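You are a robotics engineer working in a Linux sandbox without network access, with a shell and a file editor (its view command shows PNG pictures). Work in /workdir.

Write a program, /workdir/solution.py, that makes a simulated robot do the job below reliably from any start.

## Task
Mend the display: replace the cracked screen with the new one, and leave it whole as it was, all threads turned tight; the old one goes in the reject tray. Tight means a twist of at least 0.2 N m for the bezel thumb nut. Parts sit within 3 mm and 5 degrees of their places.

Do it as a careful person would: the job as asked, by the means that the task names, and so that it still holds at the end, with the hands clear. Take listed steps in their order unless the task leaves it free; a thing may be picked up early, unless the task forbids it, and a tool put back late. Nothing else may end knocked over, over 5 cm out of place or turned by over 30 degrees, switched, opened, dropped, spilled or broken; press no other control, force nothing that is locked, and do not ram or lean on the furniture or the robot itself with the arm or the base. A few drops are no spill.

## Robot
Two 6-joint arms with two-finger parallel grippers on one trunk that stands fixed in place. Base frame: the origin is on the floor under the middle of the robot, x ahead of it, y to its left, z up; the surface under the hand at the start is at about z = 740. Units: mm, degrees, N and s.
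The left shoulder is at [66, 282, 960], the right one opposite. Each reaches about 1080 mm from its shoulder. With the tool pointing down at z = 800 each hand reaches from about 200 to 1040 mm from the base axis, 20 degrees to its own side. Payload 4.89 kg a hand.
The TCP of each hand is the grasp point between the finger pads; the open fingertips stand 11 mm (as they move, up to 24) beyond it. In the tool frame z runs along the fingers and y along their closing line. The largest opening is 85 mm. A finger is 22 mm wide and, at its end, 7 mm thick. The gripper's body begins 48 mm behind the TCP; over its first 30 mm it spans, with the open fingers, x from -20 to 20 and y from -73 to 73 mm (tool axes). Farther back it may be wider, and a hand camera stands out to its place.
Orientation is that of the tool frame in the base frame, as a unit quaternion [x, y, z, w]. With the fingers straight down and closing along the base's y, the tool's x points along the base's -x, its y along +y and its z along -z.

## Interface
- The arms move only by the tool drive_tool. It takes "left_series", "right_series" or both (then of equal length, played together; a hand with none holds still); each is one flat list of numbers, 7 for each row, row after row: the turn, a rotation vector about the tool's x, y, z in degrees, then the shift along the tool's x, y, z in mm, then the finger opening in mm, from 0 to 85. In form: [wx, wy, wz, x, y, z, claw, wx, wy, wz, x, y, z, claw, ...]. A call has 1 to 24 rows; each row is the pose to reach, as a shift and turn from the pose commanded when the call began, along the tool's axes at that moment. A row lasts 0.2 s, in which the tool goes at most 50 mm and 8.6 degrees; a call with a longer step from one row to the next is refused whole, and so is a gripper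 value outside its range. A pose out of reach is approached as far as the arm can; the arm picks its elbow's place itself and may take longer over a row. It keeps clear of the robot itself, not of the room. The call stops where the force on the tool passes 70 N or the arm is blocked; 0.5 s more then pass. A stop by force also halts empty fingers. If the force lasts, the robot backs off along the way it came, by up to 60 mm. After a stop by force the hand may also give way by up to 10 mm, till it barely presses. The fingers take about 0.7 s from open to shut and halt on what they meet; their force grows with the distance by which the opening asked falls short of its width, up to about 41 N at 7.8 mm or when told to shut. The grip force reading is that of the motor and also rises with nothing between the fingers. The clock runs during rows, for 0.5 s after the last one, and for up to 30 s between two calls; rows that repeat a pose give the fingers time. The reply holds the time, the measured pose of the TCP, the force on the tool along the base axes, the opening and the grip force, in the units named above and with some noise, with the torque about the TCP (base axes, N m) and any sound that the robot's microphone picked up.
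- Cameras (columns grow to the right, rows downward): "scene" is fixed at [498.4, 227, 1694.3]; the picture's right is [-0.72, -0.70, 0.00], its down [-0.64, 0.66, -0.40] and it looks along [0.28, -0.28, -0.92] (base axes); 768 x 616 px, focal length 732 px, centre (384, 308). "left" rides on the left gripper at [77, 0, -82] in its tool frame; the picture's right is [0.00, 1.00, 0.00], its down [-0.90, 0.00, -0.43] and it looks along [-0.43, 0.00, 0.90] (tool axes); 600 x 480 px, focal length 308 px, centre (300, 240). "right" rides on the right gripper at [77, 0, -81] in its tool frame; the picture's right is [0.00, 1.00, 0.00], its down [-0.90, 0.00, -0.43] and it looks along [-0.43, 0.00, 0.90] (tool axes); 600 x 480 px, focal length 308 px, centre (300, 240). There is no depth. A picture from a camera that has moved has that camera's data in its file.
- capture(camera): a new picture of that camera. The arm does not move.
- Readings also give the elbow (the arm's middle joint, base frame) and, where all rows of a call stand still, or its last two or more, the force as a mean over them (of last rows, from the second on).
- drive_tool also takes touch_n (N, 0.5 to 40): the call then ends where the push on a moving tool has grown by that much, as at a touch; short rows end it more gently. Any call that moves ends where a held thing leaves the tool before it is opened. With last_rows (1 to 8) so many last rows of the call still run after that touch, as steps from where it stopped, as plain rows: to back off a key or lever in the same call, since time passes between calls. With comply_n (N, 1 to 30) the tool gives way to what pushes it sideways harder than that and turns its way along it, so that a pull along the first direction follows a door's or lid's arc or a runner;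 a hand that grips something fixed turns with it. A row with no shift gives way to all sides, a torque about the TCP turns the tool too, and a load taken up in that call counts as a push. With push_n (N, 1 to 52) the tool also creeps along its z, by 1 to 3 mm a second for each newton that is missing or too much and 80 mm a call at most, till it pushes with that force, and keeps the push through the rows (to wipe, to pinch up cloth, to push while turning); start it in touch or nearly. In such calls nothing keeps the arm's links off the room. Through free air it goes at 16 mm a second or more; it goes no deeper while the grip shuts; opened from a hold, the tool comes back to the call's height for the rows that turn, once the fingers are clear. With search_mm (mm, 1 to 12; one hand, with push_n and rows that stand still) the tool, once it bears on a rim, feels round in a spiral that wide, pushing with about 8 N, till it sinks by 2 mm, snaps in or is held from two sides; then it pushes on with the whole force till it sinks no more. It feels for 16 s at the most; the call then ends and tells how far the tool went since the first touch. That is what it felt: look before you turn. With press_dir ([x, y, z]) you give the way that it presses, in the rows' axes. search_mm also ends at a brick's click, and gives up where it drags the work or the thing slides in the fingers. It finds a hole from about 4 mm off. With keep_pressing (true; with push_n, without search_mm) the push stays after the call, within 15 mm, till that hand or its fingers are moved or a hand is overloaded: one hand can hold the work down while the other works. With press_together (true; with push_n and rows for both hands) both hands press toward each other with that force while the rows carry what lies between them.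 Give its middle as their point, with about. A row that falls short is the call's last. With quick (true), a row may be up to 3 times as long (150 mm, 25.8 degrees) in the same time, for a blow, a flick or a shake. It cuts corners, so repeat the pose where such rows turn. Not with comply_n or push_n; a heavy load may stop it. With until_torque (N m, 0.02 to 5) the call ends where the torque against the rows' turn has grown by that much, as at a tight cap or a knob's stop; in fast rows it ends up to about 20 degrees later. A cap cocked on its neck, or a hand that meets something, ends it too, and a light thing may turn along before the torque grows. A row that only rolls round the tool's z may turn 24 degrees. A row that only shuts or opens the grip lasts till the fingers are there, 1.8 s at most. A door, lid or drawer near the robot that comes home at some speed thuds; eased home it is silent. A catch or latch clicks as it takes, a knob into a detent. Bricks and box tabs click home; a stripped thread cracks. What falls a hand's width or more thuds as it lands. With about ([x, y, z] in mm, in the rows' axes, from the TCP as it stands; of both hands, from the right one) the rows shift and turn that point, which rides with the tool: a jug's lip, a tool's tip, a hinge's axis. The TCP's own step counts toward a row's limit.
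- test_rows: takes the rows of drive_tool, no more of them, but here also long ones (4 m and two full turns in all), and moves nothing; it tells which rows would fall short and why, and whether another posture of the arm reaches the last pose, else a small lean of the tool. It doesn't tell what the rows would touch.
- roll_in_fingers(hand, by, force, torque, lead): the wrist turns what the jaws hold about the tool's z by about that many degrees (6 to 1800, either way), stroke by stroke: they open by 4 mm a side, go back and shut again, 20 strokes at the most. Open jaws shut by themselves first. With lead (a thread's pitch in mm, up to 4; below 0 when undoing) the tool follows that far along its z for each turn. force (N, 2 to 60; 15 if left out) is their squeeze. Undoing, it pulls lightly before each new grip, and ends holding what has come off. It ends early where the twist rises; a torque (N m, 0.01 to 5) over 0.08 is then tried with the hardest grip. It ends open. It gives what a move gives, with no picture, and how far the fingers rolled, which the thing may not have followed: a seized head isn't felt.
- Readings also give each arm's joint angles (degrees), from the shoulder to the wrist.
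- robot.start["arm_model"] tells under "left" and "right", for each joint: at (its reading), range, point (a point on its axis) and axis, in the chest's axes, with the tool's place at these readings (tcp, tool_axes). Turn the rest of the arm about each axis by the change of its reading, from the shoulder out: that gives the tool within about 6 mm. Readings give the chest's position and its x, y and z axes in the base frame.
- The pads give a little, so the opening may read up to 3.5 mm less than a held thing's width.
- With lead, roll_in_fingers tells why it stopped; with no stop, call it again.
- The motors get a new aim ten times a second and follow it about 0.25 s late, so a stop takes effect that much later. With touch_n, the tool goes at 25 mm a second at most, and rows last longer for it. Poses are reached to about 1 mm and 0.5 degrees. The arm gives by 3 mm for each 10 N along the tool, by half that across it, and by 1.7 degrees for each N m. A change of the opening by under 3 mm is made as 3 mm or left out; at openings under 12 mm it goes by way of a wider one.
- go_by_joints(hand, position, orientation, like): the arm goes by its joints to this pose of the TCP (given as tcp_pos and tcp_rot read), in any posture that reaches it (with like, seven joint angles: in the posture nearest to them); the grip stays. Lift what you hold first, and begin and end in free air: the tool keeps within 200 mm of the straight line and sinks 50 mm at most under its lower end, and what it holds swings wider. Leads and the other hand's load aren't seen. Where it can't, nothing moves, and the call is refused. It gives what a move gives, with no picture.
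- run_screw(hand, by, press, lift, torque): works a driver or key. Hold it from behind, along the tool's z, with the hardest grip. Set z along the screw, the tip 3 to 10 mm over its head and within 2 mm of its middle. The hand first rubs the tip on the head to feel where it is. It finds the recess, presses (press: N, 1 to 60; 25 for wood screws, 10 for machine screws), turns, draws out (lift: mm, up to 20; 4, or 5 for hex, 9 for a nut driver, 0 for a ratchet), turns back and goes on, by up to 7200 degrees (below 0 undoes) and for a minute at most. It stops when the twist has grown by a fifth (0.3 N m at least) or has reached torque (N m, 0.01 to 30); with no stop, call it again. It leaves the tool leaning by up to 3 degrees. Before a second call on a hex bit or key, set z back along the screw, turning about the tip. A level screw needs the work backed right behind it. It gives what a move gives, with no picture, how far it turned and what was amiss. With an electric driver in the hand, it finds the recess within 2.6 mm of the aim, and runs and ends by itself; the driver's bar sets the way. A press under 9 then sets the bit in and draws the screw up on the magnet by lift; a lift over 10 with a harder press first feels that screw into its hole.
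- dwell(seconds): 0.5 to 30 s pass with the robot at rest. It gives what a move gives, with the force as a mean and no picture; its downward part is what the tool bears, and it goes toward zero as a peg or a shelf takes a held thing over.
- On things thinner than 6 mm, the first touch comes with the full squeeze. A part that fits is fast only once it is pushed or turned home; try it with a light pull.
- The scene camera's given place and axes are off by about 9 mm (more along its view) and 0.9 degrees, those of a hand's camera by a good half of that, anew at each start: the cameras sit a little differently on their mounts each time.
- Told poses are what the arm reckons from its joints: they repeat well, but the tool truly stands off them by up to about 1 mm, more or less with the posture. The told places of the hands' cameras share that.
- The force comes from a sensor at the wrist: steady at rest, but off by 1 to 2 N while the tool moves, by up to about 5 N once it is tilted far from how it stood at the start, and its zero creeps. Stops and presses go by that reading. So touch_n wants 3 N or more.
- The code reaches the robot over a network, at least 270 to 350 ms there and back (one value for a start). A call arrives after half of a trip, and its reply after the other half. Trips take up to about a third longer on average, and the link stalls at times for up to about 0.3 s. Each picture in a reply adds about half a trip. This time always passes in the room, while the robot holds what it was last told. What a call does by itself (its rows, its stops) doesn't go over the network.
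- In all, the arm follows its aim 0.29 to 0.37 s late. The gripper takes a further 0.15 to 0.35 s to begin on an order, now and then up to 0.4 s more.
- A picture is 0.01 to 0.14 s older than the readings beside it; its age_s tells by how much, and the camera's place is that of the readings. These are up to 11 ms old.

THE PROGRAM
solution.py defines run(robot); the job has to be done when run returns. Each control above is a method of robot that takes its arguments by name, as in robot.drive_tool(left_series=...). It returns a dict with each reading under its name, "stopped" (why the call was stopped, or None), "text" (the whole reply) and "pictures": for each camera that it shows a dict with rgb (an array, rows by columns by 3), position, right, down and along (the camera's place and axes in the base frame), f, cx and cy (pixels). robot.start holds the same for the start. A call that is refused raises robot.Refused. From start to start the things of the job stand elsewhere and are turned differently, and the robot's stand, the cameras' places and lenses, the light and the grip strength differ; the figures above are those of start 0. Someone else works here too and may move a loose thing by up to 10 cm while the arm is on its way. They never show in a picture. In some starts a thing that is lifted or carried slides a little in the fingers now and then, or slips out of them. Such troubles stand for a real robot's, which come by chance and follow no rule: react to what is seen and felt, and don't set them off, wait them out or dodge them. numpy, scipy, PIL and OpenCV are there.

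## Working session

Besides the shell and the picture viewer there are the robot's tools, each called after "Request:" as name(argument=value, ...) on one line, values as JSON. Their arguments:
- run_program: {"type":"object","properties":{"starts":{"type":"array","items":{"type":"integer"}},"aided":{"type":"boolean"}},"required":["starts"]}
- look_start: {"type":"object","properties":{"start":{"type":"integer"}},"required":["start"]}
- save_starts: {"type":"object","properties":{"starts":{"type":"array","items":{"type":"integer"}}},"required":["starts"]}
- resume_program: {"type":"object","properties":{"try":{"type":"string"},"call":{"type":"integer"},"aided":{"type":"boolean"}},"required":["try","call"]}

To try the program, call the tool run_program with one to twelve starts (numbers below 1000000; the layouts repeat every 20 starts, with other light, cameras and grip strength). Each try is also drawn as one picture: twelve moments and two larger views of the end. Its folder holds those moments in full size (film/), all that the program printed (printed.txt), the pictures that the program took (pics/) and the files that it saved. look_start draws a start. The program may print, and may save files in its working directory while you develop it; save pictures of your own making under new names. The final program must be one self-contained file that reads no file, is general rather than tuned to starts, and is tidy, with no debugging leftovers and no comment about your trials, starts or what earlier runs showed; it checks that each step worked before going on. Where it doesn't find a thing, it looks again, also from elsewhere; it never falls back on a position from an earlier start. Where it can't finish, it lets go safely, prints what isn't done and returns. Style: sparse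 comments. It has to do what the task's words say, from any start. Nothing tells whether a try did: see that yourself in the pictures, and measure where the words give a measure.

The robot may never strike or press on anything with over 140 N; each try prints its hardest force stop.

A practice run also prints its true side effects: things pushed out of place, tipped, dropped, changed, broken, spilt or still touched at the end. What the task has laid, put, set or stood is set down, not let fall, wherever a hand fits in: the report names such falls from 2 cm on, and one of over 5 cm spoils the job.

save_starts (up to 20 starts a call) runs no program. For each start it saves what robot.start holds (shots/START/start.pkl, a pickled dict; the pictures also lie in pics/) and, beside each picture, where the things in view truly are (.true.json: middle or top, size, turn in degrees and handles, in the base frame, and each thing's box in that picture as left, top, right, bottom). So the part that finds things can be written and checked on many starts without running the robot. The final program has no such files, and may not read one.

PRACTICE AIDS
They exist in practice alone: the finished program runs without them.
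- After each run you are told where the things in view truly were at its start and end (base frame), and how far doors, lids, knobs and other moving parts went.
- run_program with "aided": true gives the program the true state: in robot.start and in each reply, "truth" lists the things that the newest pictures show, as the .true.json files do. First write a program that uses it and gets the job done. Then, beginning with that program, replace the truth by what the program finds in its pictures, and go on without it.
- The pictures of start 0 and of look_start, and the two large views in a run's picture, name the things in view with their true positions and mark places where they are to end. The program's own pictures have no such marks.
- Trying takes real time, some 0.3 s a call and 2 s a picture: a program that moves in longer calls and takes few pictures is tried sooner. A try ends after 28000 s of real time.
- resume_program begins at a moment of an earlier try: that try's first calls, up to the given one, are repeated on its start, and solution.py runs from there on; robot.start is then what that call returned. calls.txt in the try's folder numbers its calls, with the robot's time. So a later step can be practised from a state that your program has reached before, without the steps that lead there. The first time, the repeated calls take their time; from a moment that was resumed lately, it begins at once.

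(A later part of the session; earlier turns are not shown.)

```bash
cd /workdir; sed -n 1,420p dev/job.py
```

```text
# ---------------------------------------------------------------- the job

class Part:
    """A part: its height in the display, where it was last known to be, and where it may be put down."""

    def __init__(self, name, kind, seat=None, cracked=None):
        self.name, self.kind, self.seat, self.cracked = name, kind, seat, cracked
        self.pose = self.home = self.target = None
        self.misses = self.drags = self.gap = 0
        self.hemmed = self.astray = False


def on_board(arm, ahead, left, up):
    """A level pose along the display, counted from the board under the display's middle."""
    return flat(arm.site.at([ahead, left, up]), arm.site.yaw + 90)


def next_offset(tried):
    """The offset at which a part most likely goes in, given those at which it did not."""
    grid = np.stack(np.mgrid[-30:31, -30:31], -1) / 10
    chance = np.exp(-np.linalg.norm(grid, axis=2) / 0.55)
    for offset in tried:
        chance *= 1 - 0.93 * np.exp(-(np.linalg.norm(grid - offset, axis=2) / 0.6) ** 4)
    return grid.reshape(-1, 2)[cv2.GaussianBlur(chance, (0, 0), 3).argmax()]


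class Job:
    def __init__(self, robot):
        self.robot = robot
        self.left, self.right = Arm(robot, "left"), Arm(robot, "right")
        self.nuts = {arm: Part(f"{arm.name} nut", NUT, NUT_TOP) for arm in (self.left, self.right)}
        self.bezel = Part("bezel", BEZEL, BEZEL_TOP)
        self.window = Part("window", WINDOW, WINDOW_TOP)
        self.old = Part("cracked screen", SCREEN, SCREEN_TOP, cracked=True)
        self.new = Part("new screen", SCREEN, SCREEN_TOP, cracked=False)
        self.tray = Part("tray", TRAY)
        self.rails = Part("rails", RAILS)
        self.busy = None

    def steps(self):
        left, right = self.left, self.right
        return [("find the display with the left hand", self.survey, left),
                ("find the display with the right hand", self.survey, right),
                ("take the right nut off", self.remove_nut, right),
                ("take the left nut off", self.remove_nut, left),
                ("take the bezel off", self.park, left, self.bezel, 35),
                ("take the window out", self.park, left, self.window, -48),
                ("put the cracked screen in the tray", self.reject, right),
                ("put the new screen in", self.refit, right, self.new, EMPTY_HOUSING),
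                ("put the window back", self.refit, left, self.window, HOUSING),
                ("put the bezel back", self.refit, left, self.bezel, HOUSING),
                ("screw the left nut on", self.screw_on, left),
                ("screw the right nut on", self.screw_on, right),
                ("turn the right nut snug", self.tighten, right, SNUG),
                ("tighten the left nut", self.tighten, left, TIGHT),
                ("tighten the right nut", self.tighten, right, TIGHT),
                ("check the left nut", self.tighten, left, TIGHT)]

    # ---- finding things

    def rough_display(self, arm):
        """Yield likely places of the display: from the first pictures, then from new ones."""
        if self.left.site:
            yield on_board(self.left, 0, 0, BEZEL_TOP)
        middle = flat((750, 0, BOARD_Z + BEZEL_TOP), 90)
        views = {name: View(picture) for name, picture in self.robot.start["pictures"].items()}
        for hand in (self.left, self.right):
            views[hand.name].hide_gripper(views[hand.name].told * hand.mount.inv(), 85)
        found = [candidates(view, DISPLAY, middle, 300, 45, 1)[0] for view in views.values()]
        yield from (pose for score, pose in sorted(found, key=lambda c: -c[0]) if score > 0.35)
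        for x, y in ((750, 50), (650, 200), (850, 200), (650, -50)):
            arm.move(hanging(arm.within_reach(np.array([x, y * arm.side, BOARD_Z + 280])), 180), 85)
            yield candidates(arm.look(), DISPLAY, middle, 300, 90, 1)[0][1].facing(90)

    def survey(self, arm):
        """Find the display, and true up the hand's camera on it from several sides and by touch."""
        for rough in self.rough_display(arm):
            arm.move(hanging(arm.within_reach(rough.p + UP * 130), arm.outward), 85)
            display = spot(arm.look(), DISPLAY, rough, 70, 20)
            if display:
                break
        else:
            raise Retry("the display is not to be seen")
        fits = [display]
        for turn, ahead, out, height in ((180, 0, 0, 75), (90, 35, -50, 85), (90, 35, 60, 85), (0, 0, 65, 110),
                                         (0, -55, 10, 90), (0, 0, 0, 70)):
            p = display.p + [ahead, out * arm.side, height]
            arm.move(hanging(arm.within_reach(p), arm.outward + turn * arm.side))
            fits.append(spot(arm.look(), DISPLAY, display, 25, 6))
        fits = [found for found in fits if found and found.tilt < 3]
        if len(fits) < 6:
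            raise Retry("the display does not show clearly")
        arm.fix, display, _ = calibrate(fits, flat(display.p, display.yaw))
        arm.lift(10)
        board = arm.probe(display.at([arm.side * STUD, 0, NUT_TOP - BEZEL_TOP]), 14) - NUT_TOP
        arm.fix, display, misfit = calibrate(fits, display.at_height(board + BEZEL_TOP))
        if misfit > 0.6:
            raise Retry("the pictures of the display do not agree")
        arm.site = flat(display.at_height(board).p, display.yaw - 90)
        self.nuts[arm].pose = on_board(arm, 0, STUD * arm.side, NUT_TOP)
        self.nuts[arm].home = on_board(arm, -80, STUD * arm.side, NUT.height)
        if arm is self.left:
            for part in (self.bezel, self.window, self.old):
                part.pose = on_board(arm, 0, 0, part.seat)
            self.new.pose = on_board(arm, -60, -260, RAIL_TOP + SCREEN.height)
            self.tray.pose = on_board(arm, 70, -250, TRAY_RIM)
            self.rails.pose = flat(arm.site.at([50, 250, RAIL_TOP]), arm.site.yaw)

    @staticmethod
    def look_at(arm, p, height, heading=None):
        arm.travel(p + UP * height, heading or arm.outward, None if arm.load else 85)
        return arm.look()

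    def view_display(self, arm):
        return self.look_at(arm, arm.site.at([0, 8 * arm.side, 0]), CLEAR)

    def close_look(self, arm, part, pose):
        kind = part.kind
        heading = arm.outward if kind is RAILS else self.heading(arm, part, pose)
        aside = flat(pose.p, heading).at([-55 * kind.round, 0, 0])
        height = max(arm.site.p[2] + CLEAR - pose.p[2], 60) + 50 * (kind in (TRAY, RAILS))
        return self.look_at(arm, aside, height, heading)

    def find(self, arm, part):
        """Look for a part where it was last seen and then round about, and measure it from close by."""
        kind, last = part.kind, part.pose
        lowest = arm.site.p[2] + kind.height
        others = [nut.pose for nut in self.nuts.values() if kind is NUT and nut is not part]

        def plausible(pose):
            if part.cracked is not None and (crack_share(pose.view, pose) > 0.025) != part.cracked:
                return False
            return pose.tilt < 40 and -14 < pose.p[2] - lowest < 55 and all(apart(pose, p) > 15 for p in others)

        def search(view, near, radius, turn):
            if arm.load:
                view.hide((arm.pose * arm.grip).at(arm.load.kind.corners(2)))
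            return spot(view, kind, near, radius, turn, [lowest + z for z in kind.levels], plausible)

        found = search(arm.look() if arm.load else self.close_look(arm, part, last), last, 40, 24)
        for dx, dy in ((0, 0), (-70, 80), (70, 80), (70, -80), (-70, -80), (0, -160), (0, 160), (-150, 0), (150, 0)):
            if found:
                break
            p = last.at_height(lowest).p + [dx, dy, 0]
            rough = search(self.look_at(arm, p, 170), flat(p, last.yaw), 150, 90)
            found = rough and search(self.close_look(arm, part, rough), rough, 20, 12)
        if not found:
            raise Retry(f"the {part.name} is not to be seen")
        seated = apart(found, arm.site) < 4 or self.on_stud(arm, found)
        heights = [arm.site.p[2] + part.seat + part.gap] if seated else [lowest + z for z in kind.rests]
        part.pose = levelled(found, kind, heights)
        return part.pose

    @staticmethod
    def on_stud(arm, pose):
        return apart(pose, on_board(arm, 0, STUD * arm.side, 0)) < 3.5

    @staticmethod
    def heading(arm, part, pose):
        if part.kind.round:
            return arm.outward + arm.side * (0, 0, 90, 45, 135)[part.misses % 5]
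        heading = pose.facing(arm.outward).yaw
        return heading if 40 < heading < 320 else (heading + 180) % 360

    # ---- handling things

    def take(self, arm, part):
        if not arm.load:
            self.find(arm, part)
            self.grasp(arm, part)

    def make_room(self, arm, part):
        """Drag a part aside that lies askew or leaves no room for a finger: downhill, or else off the display."""
        pose = part.pose.facing(self.heading(arm, part, part.pose))
        across, roll = flat(pose.p, pose.yaw).R.apply([0, 1, 0]), pose.slopes[1]
        side = -roll if abs(roll) > 6 else across @ (pose.p - arm.site.p) * (-1 if part.drags % 3 == 2 else 1)
        opening = max(part.kind.width - 22, 0)
        part.drags += 1
        part.hemmed = False
        arm.travel(pose.p + UP * (tip(opening) + 25), pose.yaw, opening)
        if arm.move(arm.aim.at_height(pose.p[2] + tip(opening) - 5), step=3, touch=3.5):
            arm.drag(across * np.sign(side) * 28)
        arm.lift(25, step=10)
        self.find(arm, part)

    @staticmethod
    def grip_pose(arm, part, found):
        """Where to take a part: elsewhere along it after misses, and within reach both here and at the display."""
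        kind, pitch = part.kind, found.slopes[0]
        wanted = (0, 0, 26, -26, 42, -42)[part.misses % 6] * (1 if pitch >= 0 else -1)
        for share in (0, 0.5, 1):
            for place in [0] if kind.round else sorted(range(-42, 43, 2), key=lambda place: abs(place - wanted)):
                goal = found.nudged([place, 0, 0, 0, share * pitch, 0]) * Pose([0, 0, tip(kind.width) - kind.bite], FLIP)
                seated = hanging(arm.site.at([0, (STUD if kind.round else place) * arm.side, CLEAR]), 0)
                if arm.spare_reach(goal) > 8 and arm.spare_reach(seated) > 12:
                    return goal
        raise Retry(f"the {part.name} is out of reach")

    def grasp(self, arm, part):
        kind = part.kind
        lies_low = part.pose.at(kind.corners())[:, 2].min() < arm.site.p[2] + RAIL_TOP + 3
        if lies_low and (part.hemmed or abs(part.pose.slopes[1]) > 15):
            self.make_room(arm, part)
        heading = self.heading(arm, part, part.pose)
        found = flat(part.pose.p, heading) if kind.round else part.pose.facing(heading)
        goal = self.grip_pose(arm, part, found)
        part.misses += 1
        part.hemmed = not arm.straddle(goal, kind.width, kind.bite)
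        if part.hemmed:
            raise Retry(f"the fingers met something beside the {part.name}")
        empty = arm.force
        arm.set_claw(0)
        if not -3.5 < arm.opening - kind.width < 1.6:
            raise Retry(f"the fingers missed the {part.name}")
        if np.hypot(*(arm.force - empty)[:2]) > 1.5:
            arm.move(Pose(arm.pose.p, arm.aim.R).at_height(arm.aim.p[2]))
        start = arm.aim
        arm.load, arm.grip = part, Pose((arm.pose.inv() * found).p * [1, 0, 1], goal.R.inv() * found.R)
        arm.lift(8, step=2.5)
        if arm.feel()[2] < empty[2] - 2.2:
            arm.move(start, step=2.5, touch=5)
            arm.load = None
            raise Retry(f"something came along with the {part.name}")
        part.misses = 0

    @staticmethod
    def check_grip(arm):
        view = arm.look()
        arm.grip = arm.pose.inv() * held_pose(view, arm.load.kind, arm.pose * arm.grip)

    def carry(self, arm, target):
        """Bring the held part above its target: lengthwise and over the studs at the display, lower beyond it."""
        kind, held = arm.load.kind, arm.aim * arm.grip

        def height(pose):
            ahead, left, _ = np.abs(arm.site.inv().at(pose.p))
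            near = ahead < 45 + kind.width / 2 and left < 120 + kind.length / 2
            return arm.site.p[2] + (STUD_TOP if near else TRAY_RIM) + 8 + kind.height

        way = [target]
        if not kind.round and min(apart(pose, arm.site) for pose in (held, target)) < 30 < apart(held, target):
            way.insert(0, on_board(arm, 0, arm.side * (115 + kind.length / 2), 0).facing(target.yaw))
        rise = max(height(held), height(way[0]) - 25) - held.at(kind.corners())[:, 2].min() - kind.height
        if rise > 1:
            arm.lift(rise, step=20)
        self.check_grip(arm)
        held = arm.aim * arm.grip
        if held.tilt > 2:
            arm.move(flat(held.p, held.yaw) * arm.grip.inv())
        for pose in way:
            if arm.move(pose.at_height(height(pose)) * arm.grip.inv(), step=10, touch=6):
                arm.lift(10)
                raise Retry(f"something is in the way of the {arm.load.name}")
            self.check_grip(arm)

    @staticmethod
    def lower(arm, target, above, below):
        """Lower the held part till it bears, slowly near the target. Returns how far above it the part is then."""
        goal = target * arm.grip.inv()
        if not arm.move(goal.raised(above), step=4, touch=4) and not arm.move(goal.raised(-below), step=1.2, touch=3.5):
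            raise Retry(f"the {arm.load.name} found nothing to rest on")
        return arm.pose.p[2] - goal.p[2]

    def set_down(self, arm, target):
        target = target.facing(arm.outward)
        self.carry(arm, target)
        if self.lower(arm, target, 5, 20) > 10:
            arm.load.home = Pose(target.p + arm.site.R.apply([-45, 0, 0]), target.R)
            raise Retry(f"something is in the way of the {arm.load.name}")
        arm.release()

    def insert(self, arm, target, rim):
        """Lower the held part into its seat, which begins rim above the target, feeling round for it."""
        part = arm.load
        target = target.facing(arm.outward).shifted(x=part.kind.bias)
        self.carry(arm, target)
        tried, lag = [], np.zeros(2)
        for _ in range(12):
            offset = next_offset(tried) - lag
            goal = Pose(target.p + [*offset, 0], target.R)
            if tried:
                arm.move(goal.raised(rim + 3) * arm.grip.inv())
            if self.lower(arm, goal, rim + 2, 4) < 2.6:
                return
            tried.append(((arm.pose * arm.grip).p - target.p)[:2])
            lag = np.clip((lag + 2 * (tried[-1] - offset)) / 3, -1, 1)
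            arm.lift(4)
            self.check_grip(arm)
        self.set_down(arm, part.home)
        part.astray = False
        raise Retry(f"the {part.name} does not go in")

    # ---- the flat parts

    def park(self, arm, part, ahead):
        if not part.home:
            rails = self.find(arm, self.rails).facing(0)
            part.home = flat(rails.at([ahead, 0, part.kind.height]), rails.yaw + 90)
        self.take(arm, part)
        self.set_down(arm, part.home)

    def rejected(self, arm):
        tray = self.find(arm, self.tray)
        corners = tray.inv().at(self.find(arm, self.old).at(SCREEN.corners()))
        return (np.abs(corners[:, :2]) < [TRAY.length / 2, TRAY.width / 2]).all() and corners[:, 2].max() < 2

    def reject(self, arm):
        if not arm.load:
            if self.rejected(arm):
                return
            self.grasp(arm, self.old)
        self.carry(arm, self.tray.pose.facing(arm.outward))
        self.set_down(arm, self.find(arm, self.tray).raised(TRAY_FLOOR + SCREEN.height - TRAY_RIM))
        if not self.rejected(arm):
            raise Retry("the cracked screen does not lie in the tray")

    def find_housing(self, arm, kind):
        """Measure the open housing. If it has shifted, both arms count from its new place."""
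        near = on_board(arm, 0, 0, PCB_TOP)
        for height in (CLEAR, CLEAR + 40):
            view = self.look_at(arm, arm.site.at([0, 8 * arm.side, 0]), height)
            found = best_fit(view, kind, (near.shifted(x, y) for x, y in spiral(16, 4)))
            if found:
                if apart(found, near) > 2:
                    for hand in (self.left, self.right):
                        hand.site = found * near.inv() * hand.site
                return found
        raise Retry("the housing does not show clearly")

    def refit(self, arm, part, housing):
        if part.astray:
            self.take(arm, part)
            self.set_down(arm, part.home)
            part.astray = False
        target = self.find_housing(arm, housing).raised(part.seat - PCB_TOP)
        found = self.find(arm, part)
        part.home = part.home or flat(found.p, found.yaw)
        self.grasp(arm, part)
        part.astray = True
        self.insert(arm, target, 16 if part is self.bezel else CRADLE_TOP - part.seat + part.kind.height)
        arm.release()
        if not lies_at(self.view_display(arm), part.kind, target):
            raise Retry(f"the {part.name} does not lie in its seat")

    # ---- the nuts

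    def reach_nut(self, arm):
        """Put the open fingers round the nut on its stud."""
        nut = self.nuts[arm]
        top = nut.pose.at_height(arm.site.p[2] + NUT_TOP + nut.gap)
        arm.travel(top.p + UP * (tip(NUT.width) + 8), arm.outward, NUT_GAP)
        if arm.move(arm.aim.raised(-8 - NUT.bite), step=3, touch=5):
            raise Retry(f"the fingers met something beside the {nut.name}")

    @staticmethod
    def regrip_nut(arm, angle):
        """Take the nut anew with the wrist wound back. Returns the twist that the open hand reads."""
        if arm.claw != NUT_GAP:
            arm.set_claw(NUT_GAP)
        arm.wind_to(arm.mid_heading + angle)
        idle = arm.moment[2]
        arm.set_claw(0)
        if abs(arm.opening - NUT.width) > 3.5:
            raise Retry("the fingers missed the nut")
        return idle

    def measure_gap(self, arm):
        """Let go of the nut and feel how far it stands above its old height."""
        nut = self.nuts[arm]
        arm.set_claw(NUT_GAP)
        arm.lift(NUT.bite + 12)
        seat = nut.pose.at_height(arm.site.p[2] + NUT_TOP)
        nut.gap = arm.probe(seat.raised(nut.gap).p, 8) - seat.p[2]
        return nut.gap

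    def undo_nut(self, arm):
        nut = self.nuts[arm]
        self.reach_nut(arm)
        empty = arm.feel()[2]
        for _ in range(12):
            self.regrip_nut(arm, -STROKE / 2)
            gap = min(nut.gap + PITCH * STROKE / 360, THREAD)
            arm.roll(STROKE, 23.6, gap - nut.gap)
            nut.gap = gap
            if gap == THREAD and self.nut_lifts_off(arm, empty):
                arm.load, arm.grip = nut, Pose([0, 0, tip(NUT.width) - NUT.bite], FLIP)
                return
        raise Retry(f"the {nut.name} does not come off")

    @staticmethod
    def nut_lifts_off(arm, empty):
        """Lift the nut off its stud, unless the display's weight hangs on it."""
        start = arm.aim
        for height in (3.5, PILOT + 3):
            arm.move(start.raised(height), step=1.5)
            if arm.feel()[2] < empty - 1.7:
                arm.move(start, step=1.5)
                return False
        return True

    def remove_nut(self, arm):
        nut = self.nuts[arm]
        if not arm.load:
            if self.on_stud(arm, self.find(arm, nut)):
                self.undo_nut(arm)
            else:
                self.grasp(arm, nut)
        self.set_down(arm, nut.home)

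    def start_nut(self, arm):
        """Set the nut on its stud. It stays in the fingers."""
        nut = self.nuts[arm]
        if not arm.load:
            near = on_board(arm, 0, arm.side * STUD, STUD_TOP)
            guesses = [near.shifted(x, y) for x, y in spiral(3, 1.5)]
            stud = best_fit(self.view_display(arm), STUD_END, guesses, lambda pose: apart(pose, near) < 4)
            nut.target = (stud or near).raised(NUT.height - PILOT)
            if self.on_stud(arm, self.find(arm, nut)):
```

```bash
cd /workdir; sed -n 420,510p dev/job.py; cat dev/t39.py; cat dev/nutcases.py; cat /tmp/stop12.py
```

```text
            if self.on_stud(arm, self.find(arm, nut)):
                return self.reach_nut(arm)
            self.grasp(arm, nut)
        self.insert(arm, nut.target, PILOT)
        arm.load, nut.pose, nut.gap = None, arm.pose * arm.grip, THREAD

    def screw_on(self, arm):
        """Run the nut down till it nearly bears. One nut tightened alone would tip the bezel."""
        nut = self.nuts[arm]
        self.start_nut(arm)
        for _ in range(5):
            angle, jammed = (0.88 * nut.gap - 0.1) / PITCH * 360, False
            while angle > 1 and not jammed:
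                self.regrip_nut(arm, STROKE / 2)
                stroke = min(angle, STROKE)
                arm.roll(-stroke, 23.6, -PITCH * stroke / 360, until_torque=0.2)
                nut.gap -= PITCH * stroke / 360
                angle, jammed = angle - stroke, arm.stopped
            if abs(self.measure_gap(arm)) < 0.5 or -1.5 < nut.gap < 0:
                return
            if jammed and nut.gap > 1.5:
                self.undo_nut(arm)
                break
            self.reach_nut(arm)
        raise Retry(f"the {nut.name} does not run down")

    def tighten(self, arm, torque):
        """Turn the nut on in small steps, till the hand feels the torque or slips at well over the one asked for."""
        nut = self.nuts[arm]
        self.reach_nut(arm)
        idle = self.regrip_nut(arm, STROKE / 2)
        twists = []
        for _ in range(int(STROKE / 5)):
            arm.roll(-5, 5, 0)
            twists.append(arm.moment[2] - idle)
            if twists[-1] >= torque or max(twists) > ENOUGH and np.argmax(twists) < len(twists) - 14:
                break
        gap = self.measure_gap(arm)
        if max(twists) < min(torque, ENOUGH):
            raise Retry(f"the {nut.name} does not get tight")
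        if not -1.5 < gap < 0.8:
            raise Retry(f"the {nut.name} is not at its old height")

    # ---- running

    @staticmethod
    def retire(arm):
        if arm.site:
            arm.travel(arm.site.at([-170, 330 * arm.side, 200]), 180, 85)

    def attempt(self, step, arm, *args):
        for _ in range(TRIES):
            try:
                if self.busy and self.busy is not arm:
                    self.retire(self.busy)
                self.busy = arm
                arm.loosen()
                return step(arm, *args)
            except Retry as why:
                print(f"Setback: {why}.")
        raise Failed(f"{TRIES} setbacks in one step")

    def let_go(self):
        """Put down what is held, and take the hand clear."""
        arm = self.busy
        with suppress(Retry):
            if arm.load and arm.load.home:
                self.set_down(arm, arm.load.home)
        with suppress(Retry):
            if arm.load:
                arm.move(arm.aim.raised(-120), step=2, touch=3.5)
                arm.release()
        with suppress(Retry):
            arm.loosen()
            self.retire(arm)


def run(robot):
    job = Job(robot)
    steps = job.steps()
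    try:
        while steps:
            job.attempt(*steps[0][1:])
            steps.pop(0)
    except (Failed, robot.Refused) as why:
        print(f"Giving up: {why}.")
    job.let_go()
    print(f"Not done: {'; '.join(step[0] for step in steps)}." if steps else "The display is mended.")
exec(open('/workdir/dev/nutcases.py').read())
from multiprocessing import Pool
CS=nutcases(); G=[]
for i in range(0,120,6): G+=[[CS[i+k] for k in ks] for ks in ((3,5,1),(4,0,2))]
e=CS[120:]; G+=[[e[2],e[0],e[1]],[e[3],e[4],e[1]],[e[9],e[6],e[8]],[e[12],e[7],e[8]],[e[13],e[15],e[18]],[e[18],e[14],e[21]]]
def work(i):
    R,c,kind,P,t=G[i][0]; vs=[R.view(g[1]) for g in G[i]]; v=vs[0]; P=P+[0,0,v.site.p[2]-750]; rng=np.random.default_rng(i); t0=time.time()
    near=flat([*(P[:2]+rng.uniform(-20,20,2)),0],0)
    found=[m for z in (0,-10,36) for m in candidates(v,NUT,near.at_height(v.site.p[2]+z+15),60,0)]
    found.sort(key=lambda m:-m[0]); out=[]
    for s,p in found:
        if s<.1: continue
        for tilt in (0,180,51,90):
            for a in (range(0,360,30) if tilt%180 else [0]):
                f=fit(v,TUMBLED_NUT,flat(p.p,a).nudged([0,0,0,0,tilt,0]).shifted(z=6),None,(8,5,3,2),vs[1:])
                cen=f.at([0,0,-10])
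                out.append((s,tilt,f.tilt,f.support,*f.all,0,*(cen-P),np.linalg.norm(cen-P),0,*f.p,*f.R.as_quat()))
    return np.array(out),time.time()-t0
if __name__=='__main__':
    with Pool(2) as pool: res=pool.map(work,range(len(G)))
    pickle.dump(res,open('/tmp/nutres.pkl','wb')); print(np.mean([r[1] for r in res]))
    for g,(r,_) in zip(G,res):
        R,c,kind,P,t=g[0]; ok=(abs(r[:,2]-t)<15)&(r[:,10]<4); here=r[:,10]<15
        d=lambda q:'-' if not len(q) else (lambda b:f'{b[2]:.0f} sup {b[3]:.2f} n {b[4]:.0f}/{b[5]:.0f} c {b[0]:.2f} d {b[10]:.1f}')(q[q[:,3].argmax()])
        print(R.d[-7:],c,t,'| ok',d(r[ok]),'| wrong',d(r[~ok&here&(abs(r[:,2]-t)>25)]),'| away',d(r[~here]))
exec(open('/workdir/dev/off.py').read())
import ast
class R2(Run):
    def view(s,call):
        f=s.pic[call]; a='left' if 'left' in f else 'right'; pic=load(f); m=un(s.st[a]['mount'])
        p,o,_=s.tcp(call,a); tool=Pose(p,camera_pose(pic).R*m.R.inv())
        v=View(pic,tool*m,s.st[a]['fix']); v.hide_gripper(tool,o); v.tool=tool; v.site=un(s.st[a]['site']); return v
def nutcases():
    out=[]
    for d in sorted(glob.glob('/workdir/runs/016_*')):
        R=R2(d)
        for c,l in R.log:
            if 'SHOT' in l:
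                m=re.search(r'SHOT (\w+) (\[.*?\]) (\d+)',l); out.append((R,c,m.group(1),np.array(ast.literal_eval(m.group(2))),int(m.group(3))))
    for d,P,t,calls in (('015_start8',(590,-110,763),90,(89,95,97,99,103,107)),('015_start3',(666,-25,764),159,(88,90,92,94,99,101,103)),('015_start3',(617,-44,761),51,(144,146,148,150,152,156,158,160,164))):
        R=R2('/workdir/runs/'+d)
        for c in calls: out.append((R,c,'far' if R.tcp(c,'right')[0][2]>880 else 'near',np.array(P,float),t))
    return out
def crop(v,f,P,text,sz=200):
    u=v.project(np.array([P],float))[0]; r=int(308*24/np.linalg.norm(v.camera.p-P)); k=sz/(2*r)
    im=cv2.resize(cv2.getRectSubPix(v.rgb,(2*r,2*r),tuple(u)),(sz,sz),interpolation=cv2.INTER_CUBIC)
    im=(255*(im.clip(0,255)/255)**.7).astype('uint8').copy()
    if f is not None and hasattr(f,'dbg'):
        pts,seen,good,_=f.dbg
        for q,s,g in zip(v.project(f.at(pts)),seen,good):
            if s: cv2.circle(im,tuple(((q-u)*k+sz/2-.5).round().astype(int).tolist()),1,(255,255,0) if g else (255,0,0),-1)
    cv2.putText(im,text,(2,12),0,.42,(255,255,255)); return im
def grid(ims,n=9):
    ims=list(ims)
    while len(ims)%n: ims.append(ims[0]*0)
    cv2.imwrite('/tmp/m.png',np.vstack([np.hstack(ims[i:i+n]) for i in range(0,len(ims),n)])[...,::-1])
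_steps = Job.steps
Job.steps = lambda s: _steps(s)[:12]
```

```bash
cd /workdir; grep -B2 SHOT runs/016_start1/log.txt | cut -c1-170 | head -40; cat dev/off.py; cat dev/brief.sh; cat dev/sum.sh; cat dev/calls.sh; cat dev/cases.py; cat dev/t27.py
```

```text
[88 202s] NUT {'name': 'bezel thumb nut', 'centre': [733.0, -110.0, 761.0], 'size': [26.0, 26.0, 20.0], 'yaw': -32.0, 'tilt': 51, 'foot_top_z': [742.0, 781.0]}
[89 204s]     r 3  claw 85 tcp [ 733.3 -110.3  930.9] err [ 0.3 -0.3 -0.1] h 270.2 tilt 0.1 F [ 0.08 -0.12 -0.14] M [ 0.01  0.03 -0.03] open 85.2 
[90 204s] SHOT far [733.0, -110.0, 761.0] 51 [742.0, 781.0]
[91 206s]     r 6  claw 85 tcp [663.  -30.1 931.2] err [ 0.  -0.1  0.2] h 270.2 tilt 0.2 F [ 0.44  0.41 -0.33] M [-0.05  0.11 -0.02] open 85.2 
[92 206s] SHOT far [733.0, -110.0, 761.0] 51 [742.0, 781.0]
[93 209s]     r 8  claw 85 tcp [ 802.5 -170.1  931. ] err [-0.5 -0.1  0. ] h 270.2 tilt 0.2 F [ 0.9  -0.04  0.16] M [-0.03  0.15 -0.01] open 85.2 
[94 209s] SHOT far [733.0, -110.0, 761.0] 51 [742.0, 781.0]
[95 212s]     r 7  claw 85 tcp [733.3 -49.9 835.5] err [ 0.3   0.1  -0.28] h 269.8 tilt 0.2 F [ 0.9   0.52 -0.28] M [-0.05  0.12 -0.02] open 85.2 
[96 212s] SHOT near [733.0, -110.0, 761.0] 51 [742.0, 781.0]
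[97 216s]     r 14  claw 85 tcp [ 803.3 -118.6  835.8] err [ 0.3  -0.6   0.02] h 180.2 tilt 0.3 F [-0.01  1.22  0.09] M [-0.18  0.01 -0.01] open 85.2 
[98 216s] SHOT near [733.0, -110.0, 761.0] 51 [742.0, 781.0]
[99 221s]     r 14  claw 85 tcp [ 725.1 -160.2  835.8] err [ 0.1  -0.2   0.02] h 90.2 tilt 0.2 F [ 0.63 -0.32  0.23] M [ 0.06  0.1  -0.02] open 85.2 
[100 221s] SHOT near [733.0, -110.0, 761.0] 51 [742.0, 781.0]
--
[147 335s] NUT {'name': 'bezel thumb nut', 'centre': [738.0, 58.0, 760.0], 'size': [26.0, 26.0, 20.0], 'yaw': -176.0, 'tilt': 0, 'foot_top_z': [750.0, 770.0]}
[148 337s]     l 3  claw 85 tcp [738.3  58.2 929.9] err [ 0.3  0.2 -0.1] h 90.2 tilt 0.0 F [-0.61 -0.07 -0.07] M [ 0.   -0.06  0.01] open 85.2 
[149 337s] SHOT far [738.0, 58.0, 760.0] 0 [750.0, 770.0]
[150 339s]     l 6  claw 85 tcp [668.4 138.4 929.7] err [ 0.4  0.4 -0.3] h 90.2 tilt 0.2 F [-0.67  0.05  0.07] M [ 0.09 -0.09  0.02] open 85.2 
[151 339s] SHOT far [738.0, 58.0, 760.0] 0 [750.0, 770.0]
[152 342s]     l 8  claw 85 tcp [808.   -2.8 930.1] err [ 0.  -0.8  0.1] h 90.1 tilt 0.0 F [-0.3   0.04  0.54] M [-0.05 -0.09  0.02] open 85.2 
[153 342s] SHOT far [738.0, 58.0, 760.0] 0 [750.0, 770.0]
[154 345s]     l 6  claw 85 tcp [738.   -2.  835.4] err [ 0.    0.   -0.08] h 89.7 tilt 0.2 F [-0.01 -0.2  -0.28] M [0.01 0.03 0.03] open 85.2 
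[155 345s] SHOT near [738.0, 58.0, 760.0] 0 [750.0, 770.0]
[156 349s]     l 14  claw 85 tcp [807.6  49.7 835.7] err [-0.4  -0.3   0.22] h 179.8 tilt 0.2 F [-1.1  -0.23 -0.23] M [ 0.03 -0.19  0.02] open 85.2 
[157 349s] SHOT near [738.0, 58.0, 760.0] 0 [750.0, 770.0]
[158 354s]     l 14  claw 85 tcp [729.9 128.3 835.8] err [-0.1   0.3   0.32] h 269.9 tilt 0.3 F [-0.31  0.11 -0.15] M [ 0.02 -0.02  0.03] open 85.2 
[159 354s] SHOT near [738.0, 58.0, 760.0] 0 [750.0, 770.0]
import sys,time,pickle,glob,re; sys.path.insert(0,'/workdir/dev')
exec(open('/workdir/dev/vision.py').read()); from util import load,sp,draw,sheet
np.set_printoptions(suppress=True,precision=2,linewidth=200)
def un(o): return Pose(o[1],Rot.from_quat(o[2]))
class Run:
    def __init__(s,d):
        s.d=d; s.st=pickle.load(open(sorted(glob.glob(d+'/state_*.pkl'))[-1],'rb'))['arms']
        caps=[int(l.split()[0]) for l in open(d+'/calls.txt') if 'capture' in l]
        fs=sorted([f for f in glob.glob(d+'/pics/*.png') if '/000_' not in f],key=lambda f:int(f.split('/')[-1].split('_')[0]))
        s.pic=dict(zip(caps[len(caps)-len(fs):],fs)); s.log=[(int(l[1:].split()[0]),re.sub(' +',' ',l)) for l in open(d+'/log.txt') if l[0]=='[']
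    def tcp(s,call,a):
        l=[l for c,l in s.log if c<=call and re.match(r'\[\d+ \d+s\] '+a[0]+r' \d+ ',l)][-1]
        return np.array(re.search(r'tcp \[(.*?)\]',l).group(1).split(),float),float(re.search(r'open ([-\d.]+)',l).group(1)),float(re.search(r' h ([-\d.]+)',l).group(1))
    def view(s,call):
        f=s.pic[call]; a='left' if 'left' in f else 'right'; pic=load(f); m=un(s.st[a]['mount'])
        p,o,_=s.tcp(call,a); tool=Pose(p,camera_pose(pic).R*m.R.inv())
        v=View(pic,tool*m,s.st[a]['fix']); v.hide_gripper(tool,o); v.tool=tool; v.arm=a; v.site=un(s.st[a]['site']); return v
def ppose(l):
    m=re.search(r'\[([-\d. ]+)\] yaw ([-\d.]+)',l[8:]); return flat(np.array(m.group(1).split(),float),float(m.group(2)))
#!/bin/bash
# brief.sh run_dir : log without plain moves
grep -v "^\[[0-9]* [0-9]*s\]     [lr] \|STATE" $1/log.txt | cut -c1-${2:-150}
#!/bin/bash
# sum.sh run_dirs... : one-line-per-step summary
for d in "$@"; do echo "== $d"; grep -E "RETRY|LOST|STEP|lowered|gap |Traceback|Error|TEXT|DROP|DRAG" $d/log.txt | sed -E 's/  */ /g; s/lowered: above by/v/; s/^\[([0-9]+) [0-9]+s\] (RETRY|LOST|DROP|DRAG)/<\1> \2/; s/^\[[0-9]+ [0-9]+s\] //; s/STEP (l|r)(eft|ight) /| \1./; s/gap (left|right)/g/; s/\.survey//; s/remove_nut/off/; s/ (empty )?housing//; s/tighten [0-9.]+/t/' | cut -c1-100 | tr '\n' ' '; echo; done
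#!/bin/bash
# calls.sh run_dir from to
awk -v a=$2 -v b=$3 '{n=substr($1,2)+0; if (n>=a && n<=b) print}' $1/log.txt | sed 's/  */ /g' | cut -c1-${4:-200}
"""collect (run, call, kind, last pose, truth, logged pose) for close looks at loose flat parts"""
exec(open('/workdir/dev/off.py').read())
import ast
cases=[]
for d in sys.argv[1:]:
    R=Run(d); dropped=False
    for i,(c,l) in enumerate(R.log):
        if 'LOST' in l: dropped=True
        if 'STEP' in l: dropped=False
        m=re.search(r'spot (bezel|window|screen) #',l)
        if m and 'TRUE' in l and c in R.pic and not any(' grip [' in x for cc,x in R.log[i:i+3] if cc==c):
            T=l.split('TRUE')[1]; t=np.array(ast.literal_eval(re.search(r'(\[.*?\])',T).group(1))); yaw=float(T.split('yaw')[1].split()[0]); tilt=float(T.split('tilt')[1].split()[0])
            cases.append((d,c,m.group(1),t,yaw,tilt,dropped))
pickle.dump(cases,open('/tmp/cases.pkl','wb')); print(len(cases),sum(c[-1] for c in cases))
exec(open('/workdir/dev/off.py').read())
K={'screen':SCREEN,'window':WINDOW,'bezel':BEZEL}; runs={}; rng=np.random.default_rng(0); res={k:[] for k in K}
for d,c,k,t,yaw,tilt,dr in pickle.load(open('/tmp/cases.pkl','rb')):
    if not dr and rng.random()<.6: continue
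    R=runs.get(d) or Run(d); runs[d]=R; v=R.view(c); kind=K[k]; far=v.tool.p[2]-t[2]>150
    near=flat([*v.tool.p[:2],810],v.tool.yaw); low=v.site.p[2]+kind.height
    if apart(near,Pose(t,None))>(150 if far else 40): continue
    t0=time.time(); f=spot(v,kind,near,*((150,90) if far else (40,24)),[low+z for z in kind.levels]); dt=time.time()-t0
    if not f: print(d[5:],c,k,'NONE',t,yaw,tilt,far,round(dt,1)); continue
    err=f.at([0,0,-kind.height/2])-t; res[k].append([f.support,*err,f.tilt-tilt,dt])
    if abs(err).max()>2.5 or abs(f.tilt-tilt)>2: print(d[5:],c,k,sp(f),err,tilt,far,round(dt,1))
for k,r in res.items():
    r=np.array(r); print(k,len(r),np.percentile(r[:,0],[0,10,25,50]),'mean',r[:,1:].mean(0),'sd',r[:,1:].std(0),'max',abs(r[:,1:]).max(0))
```

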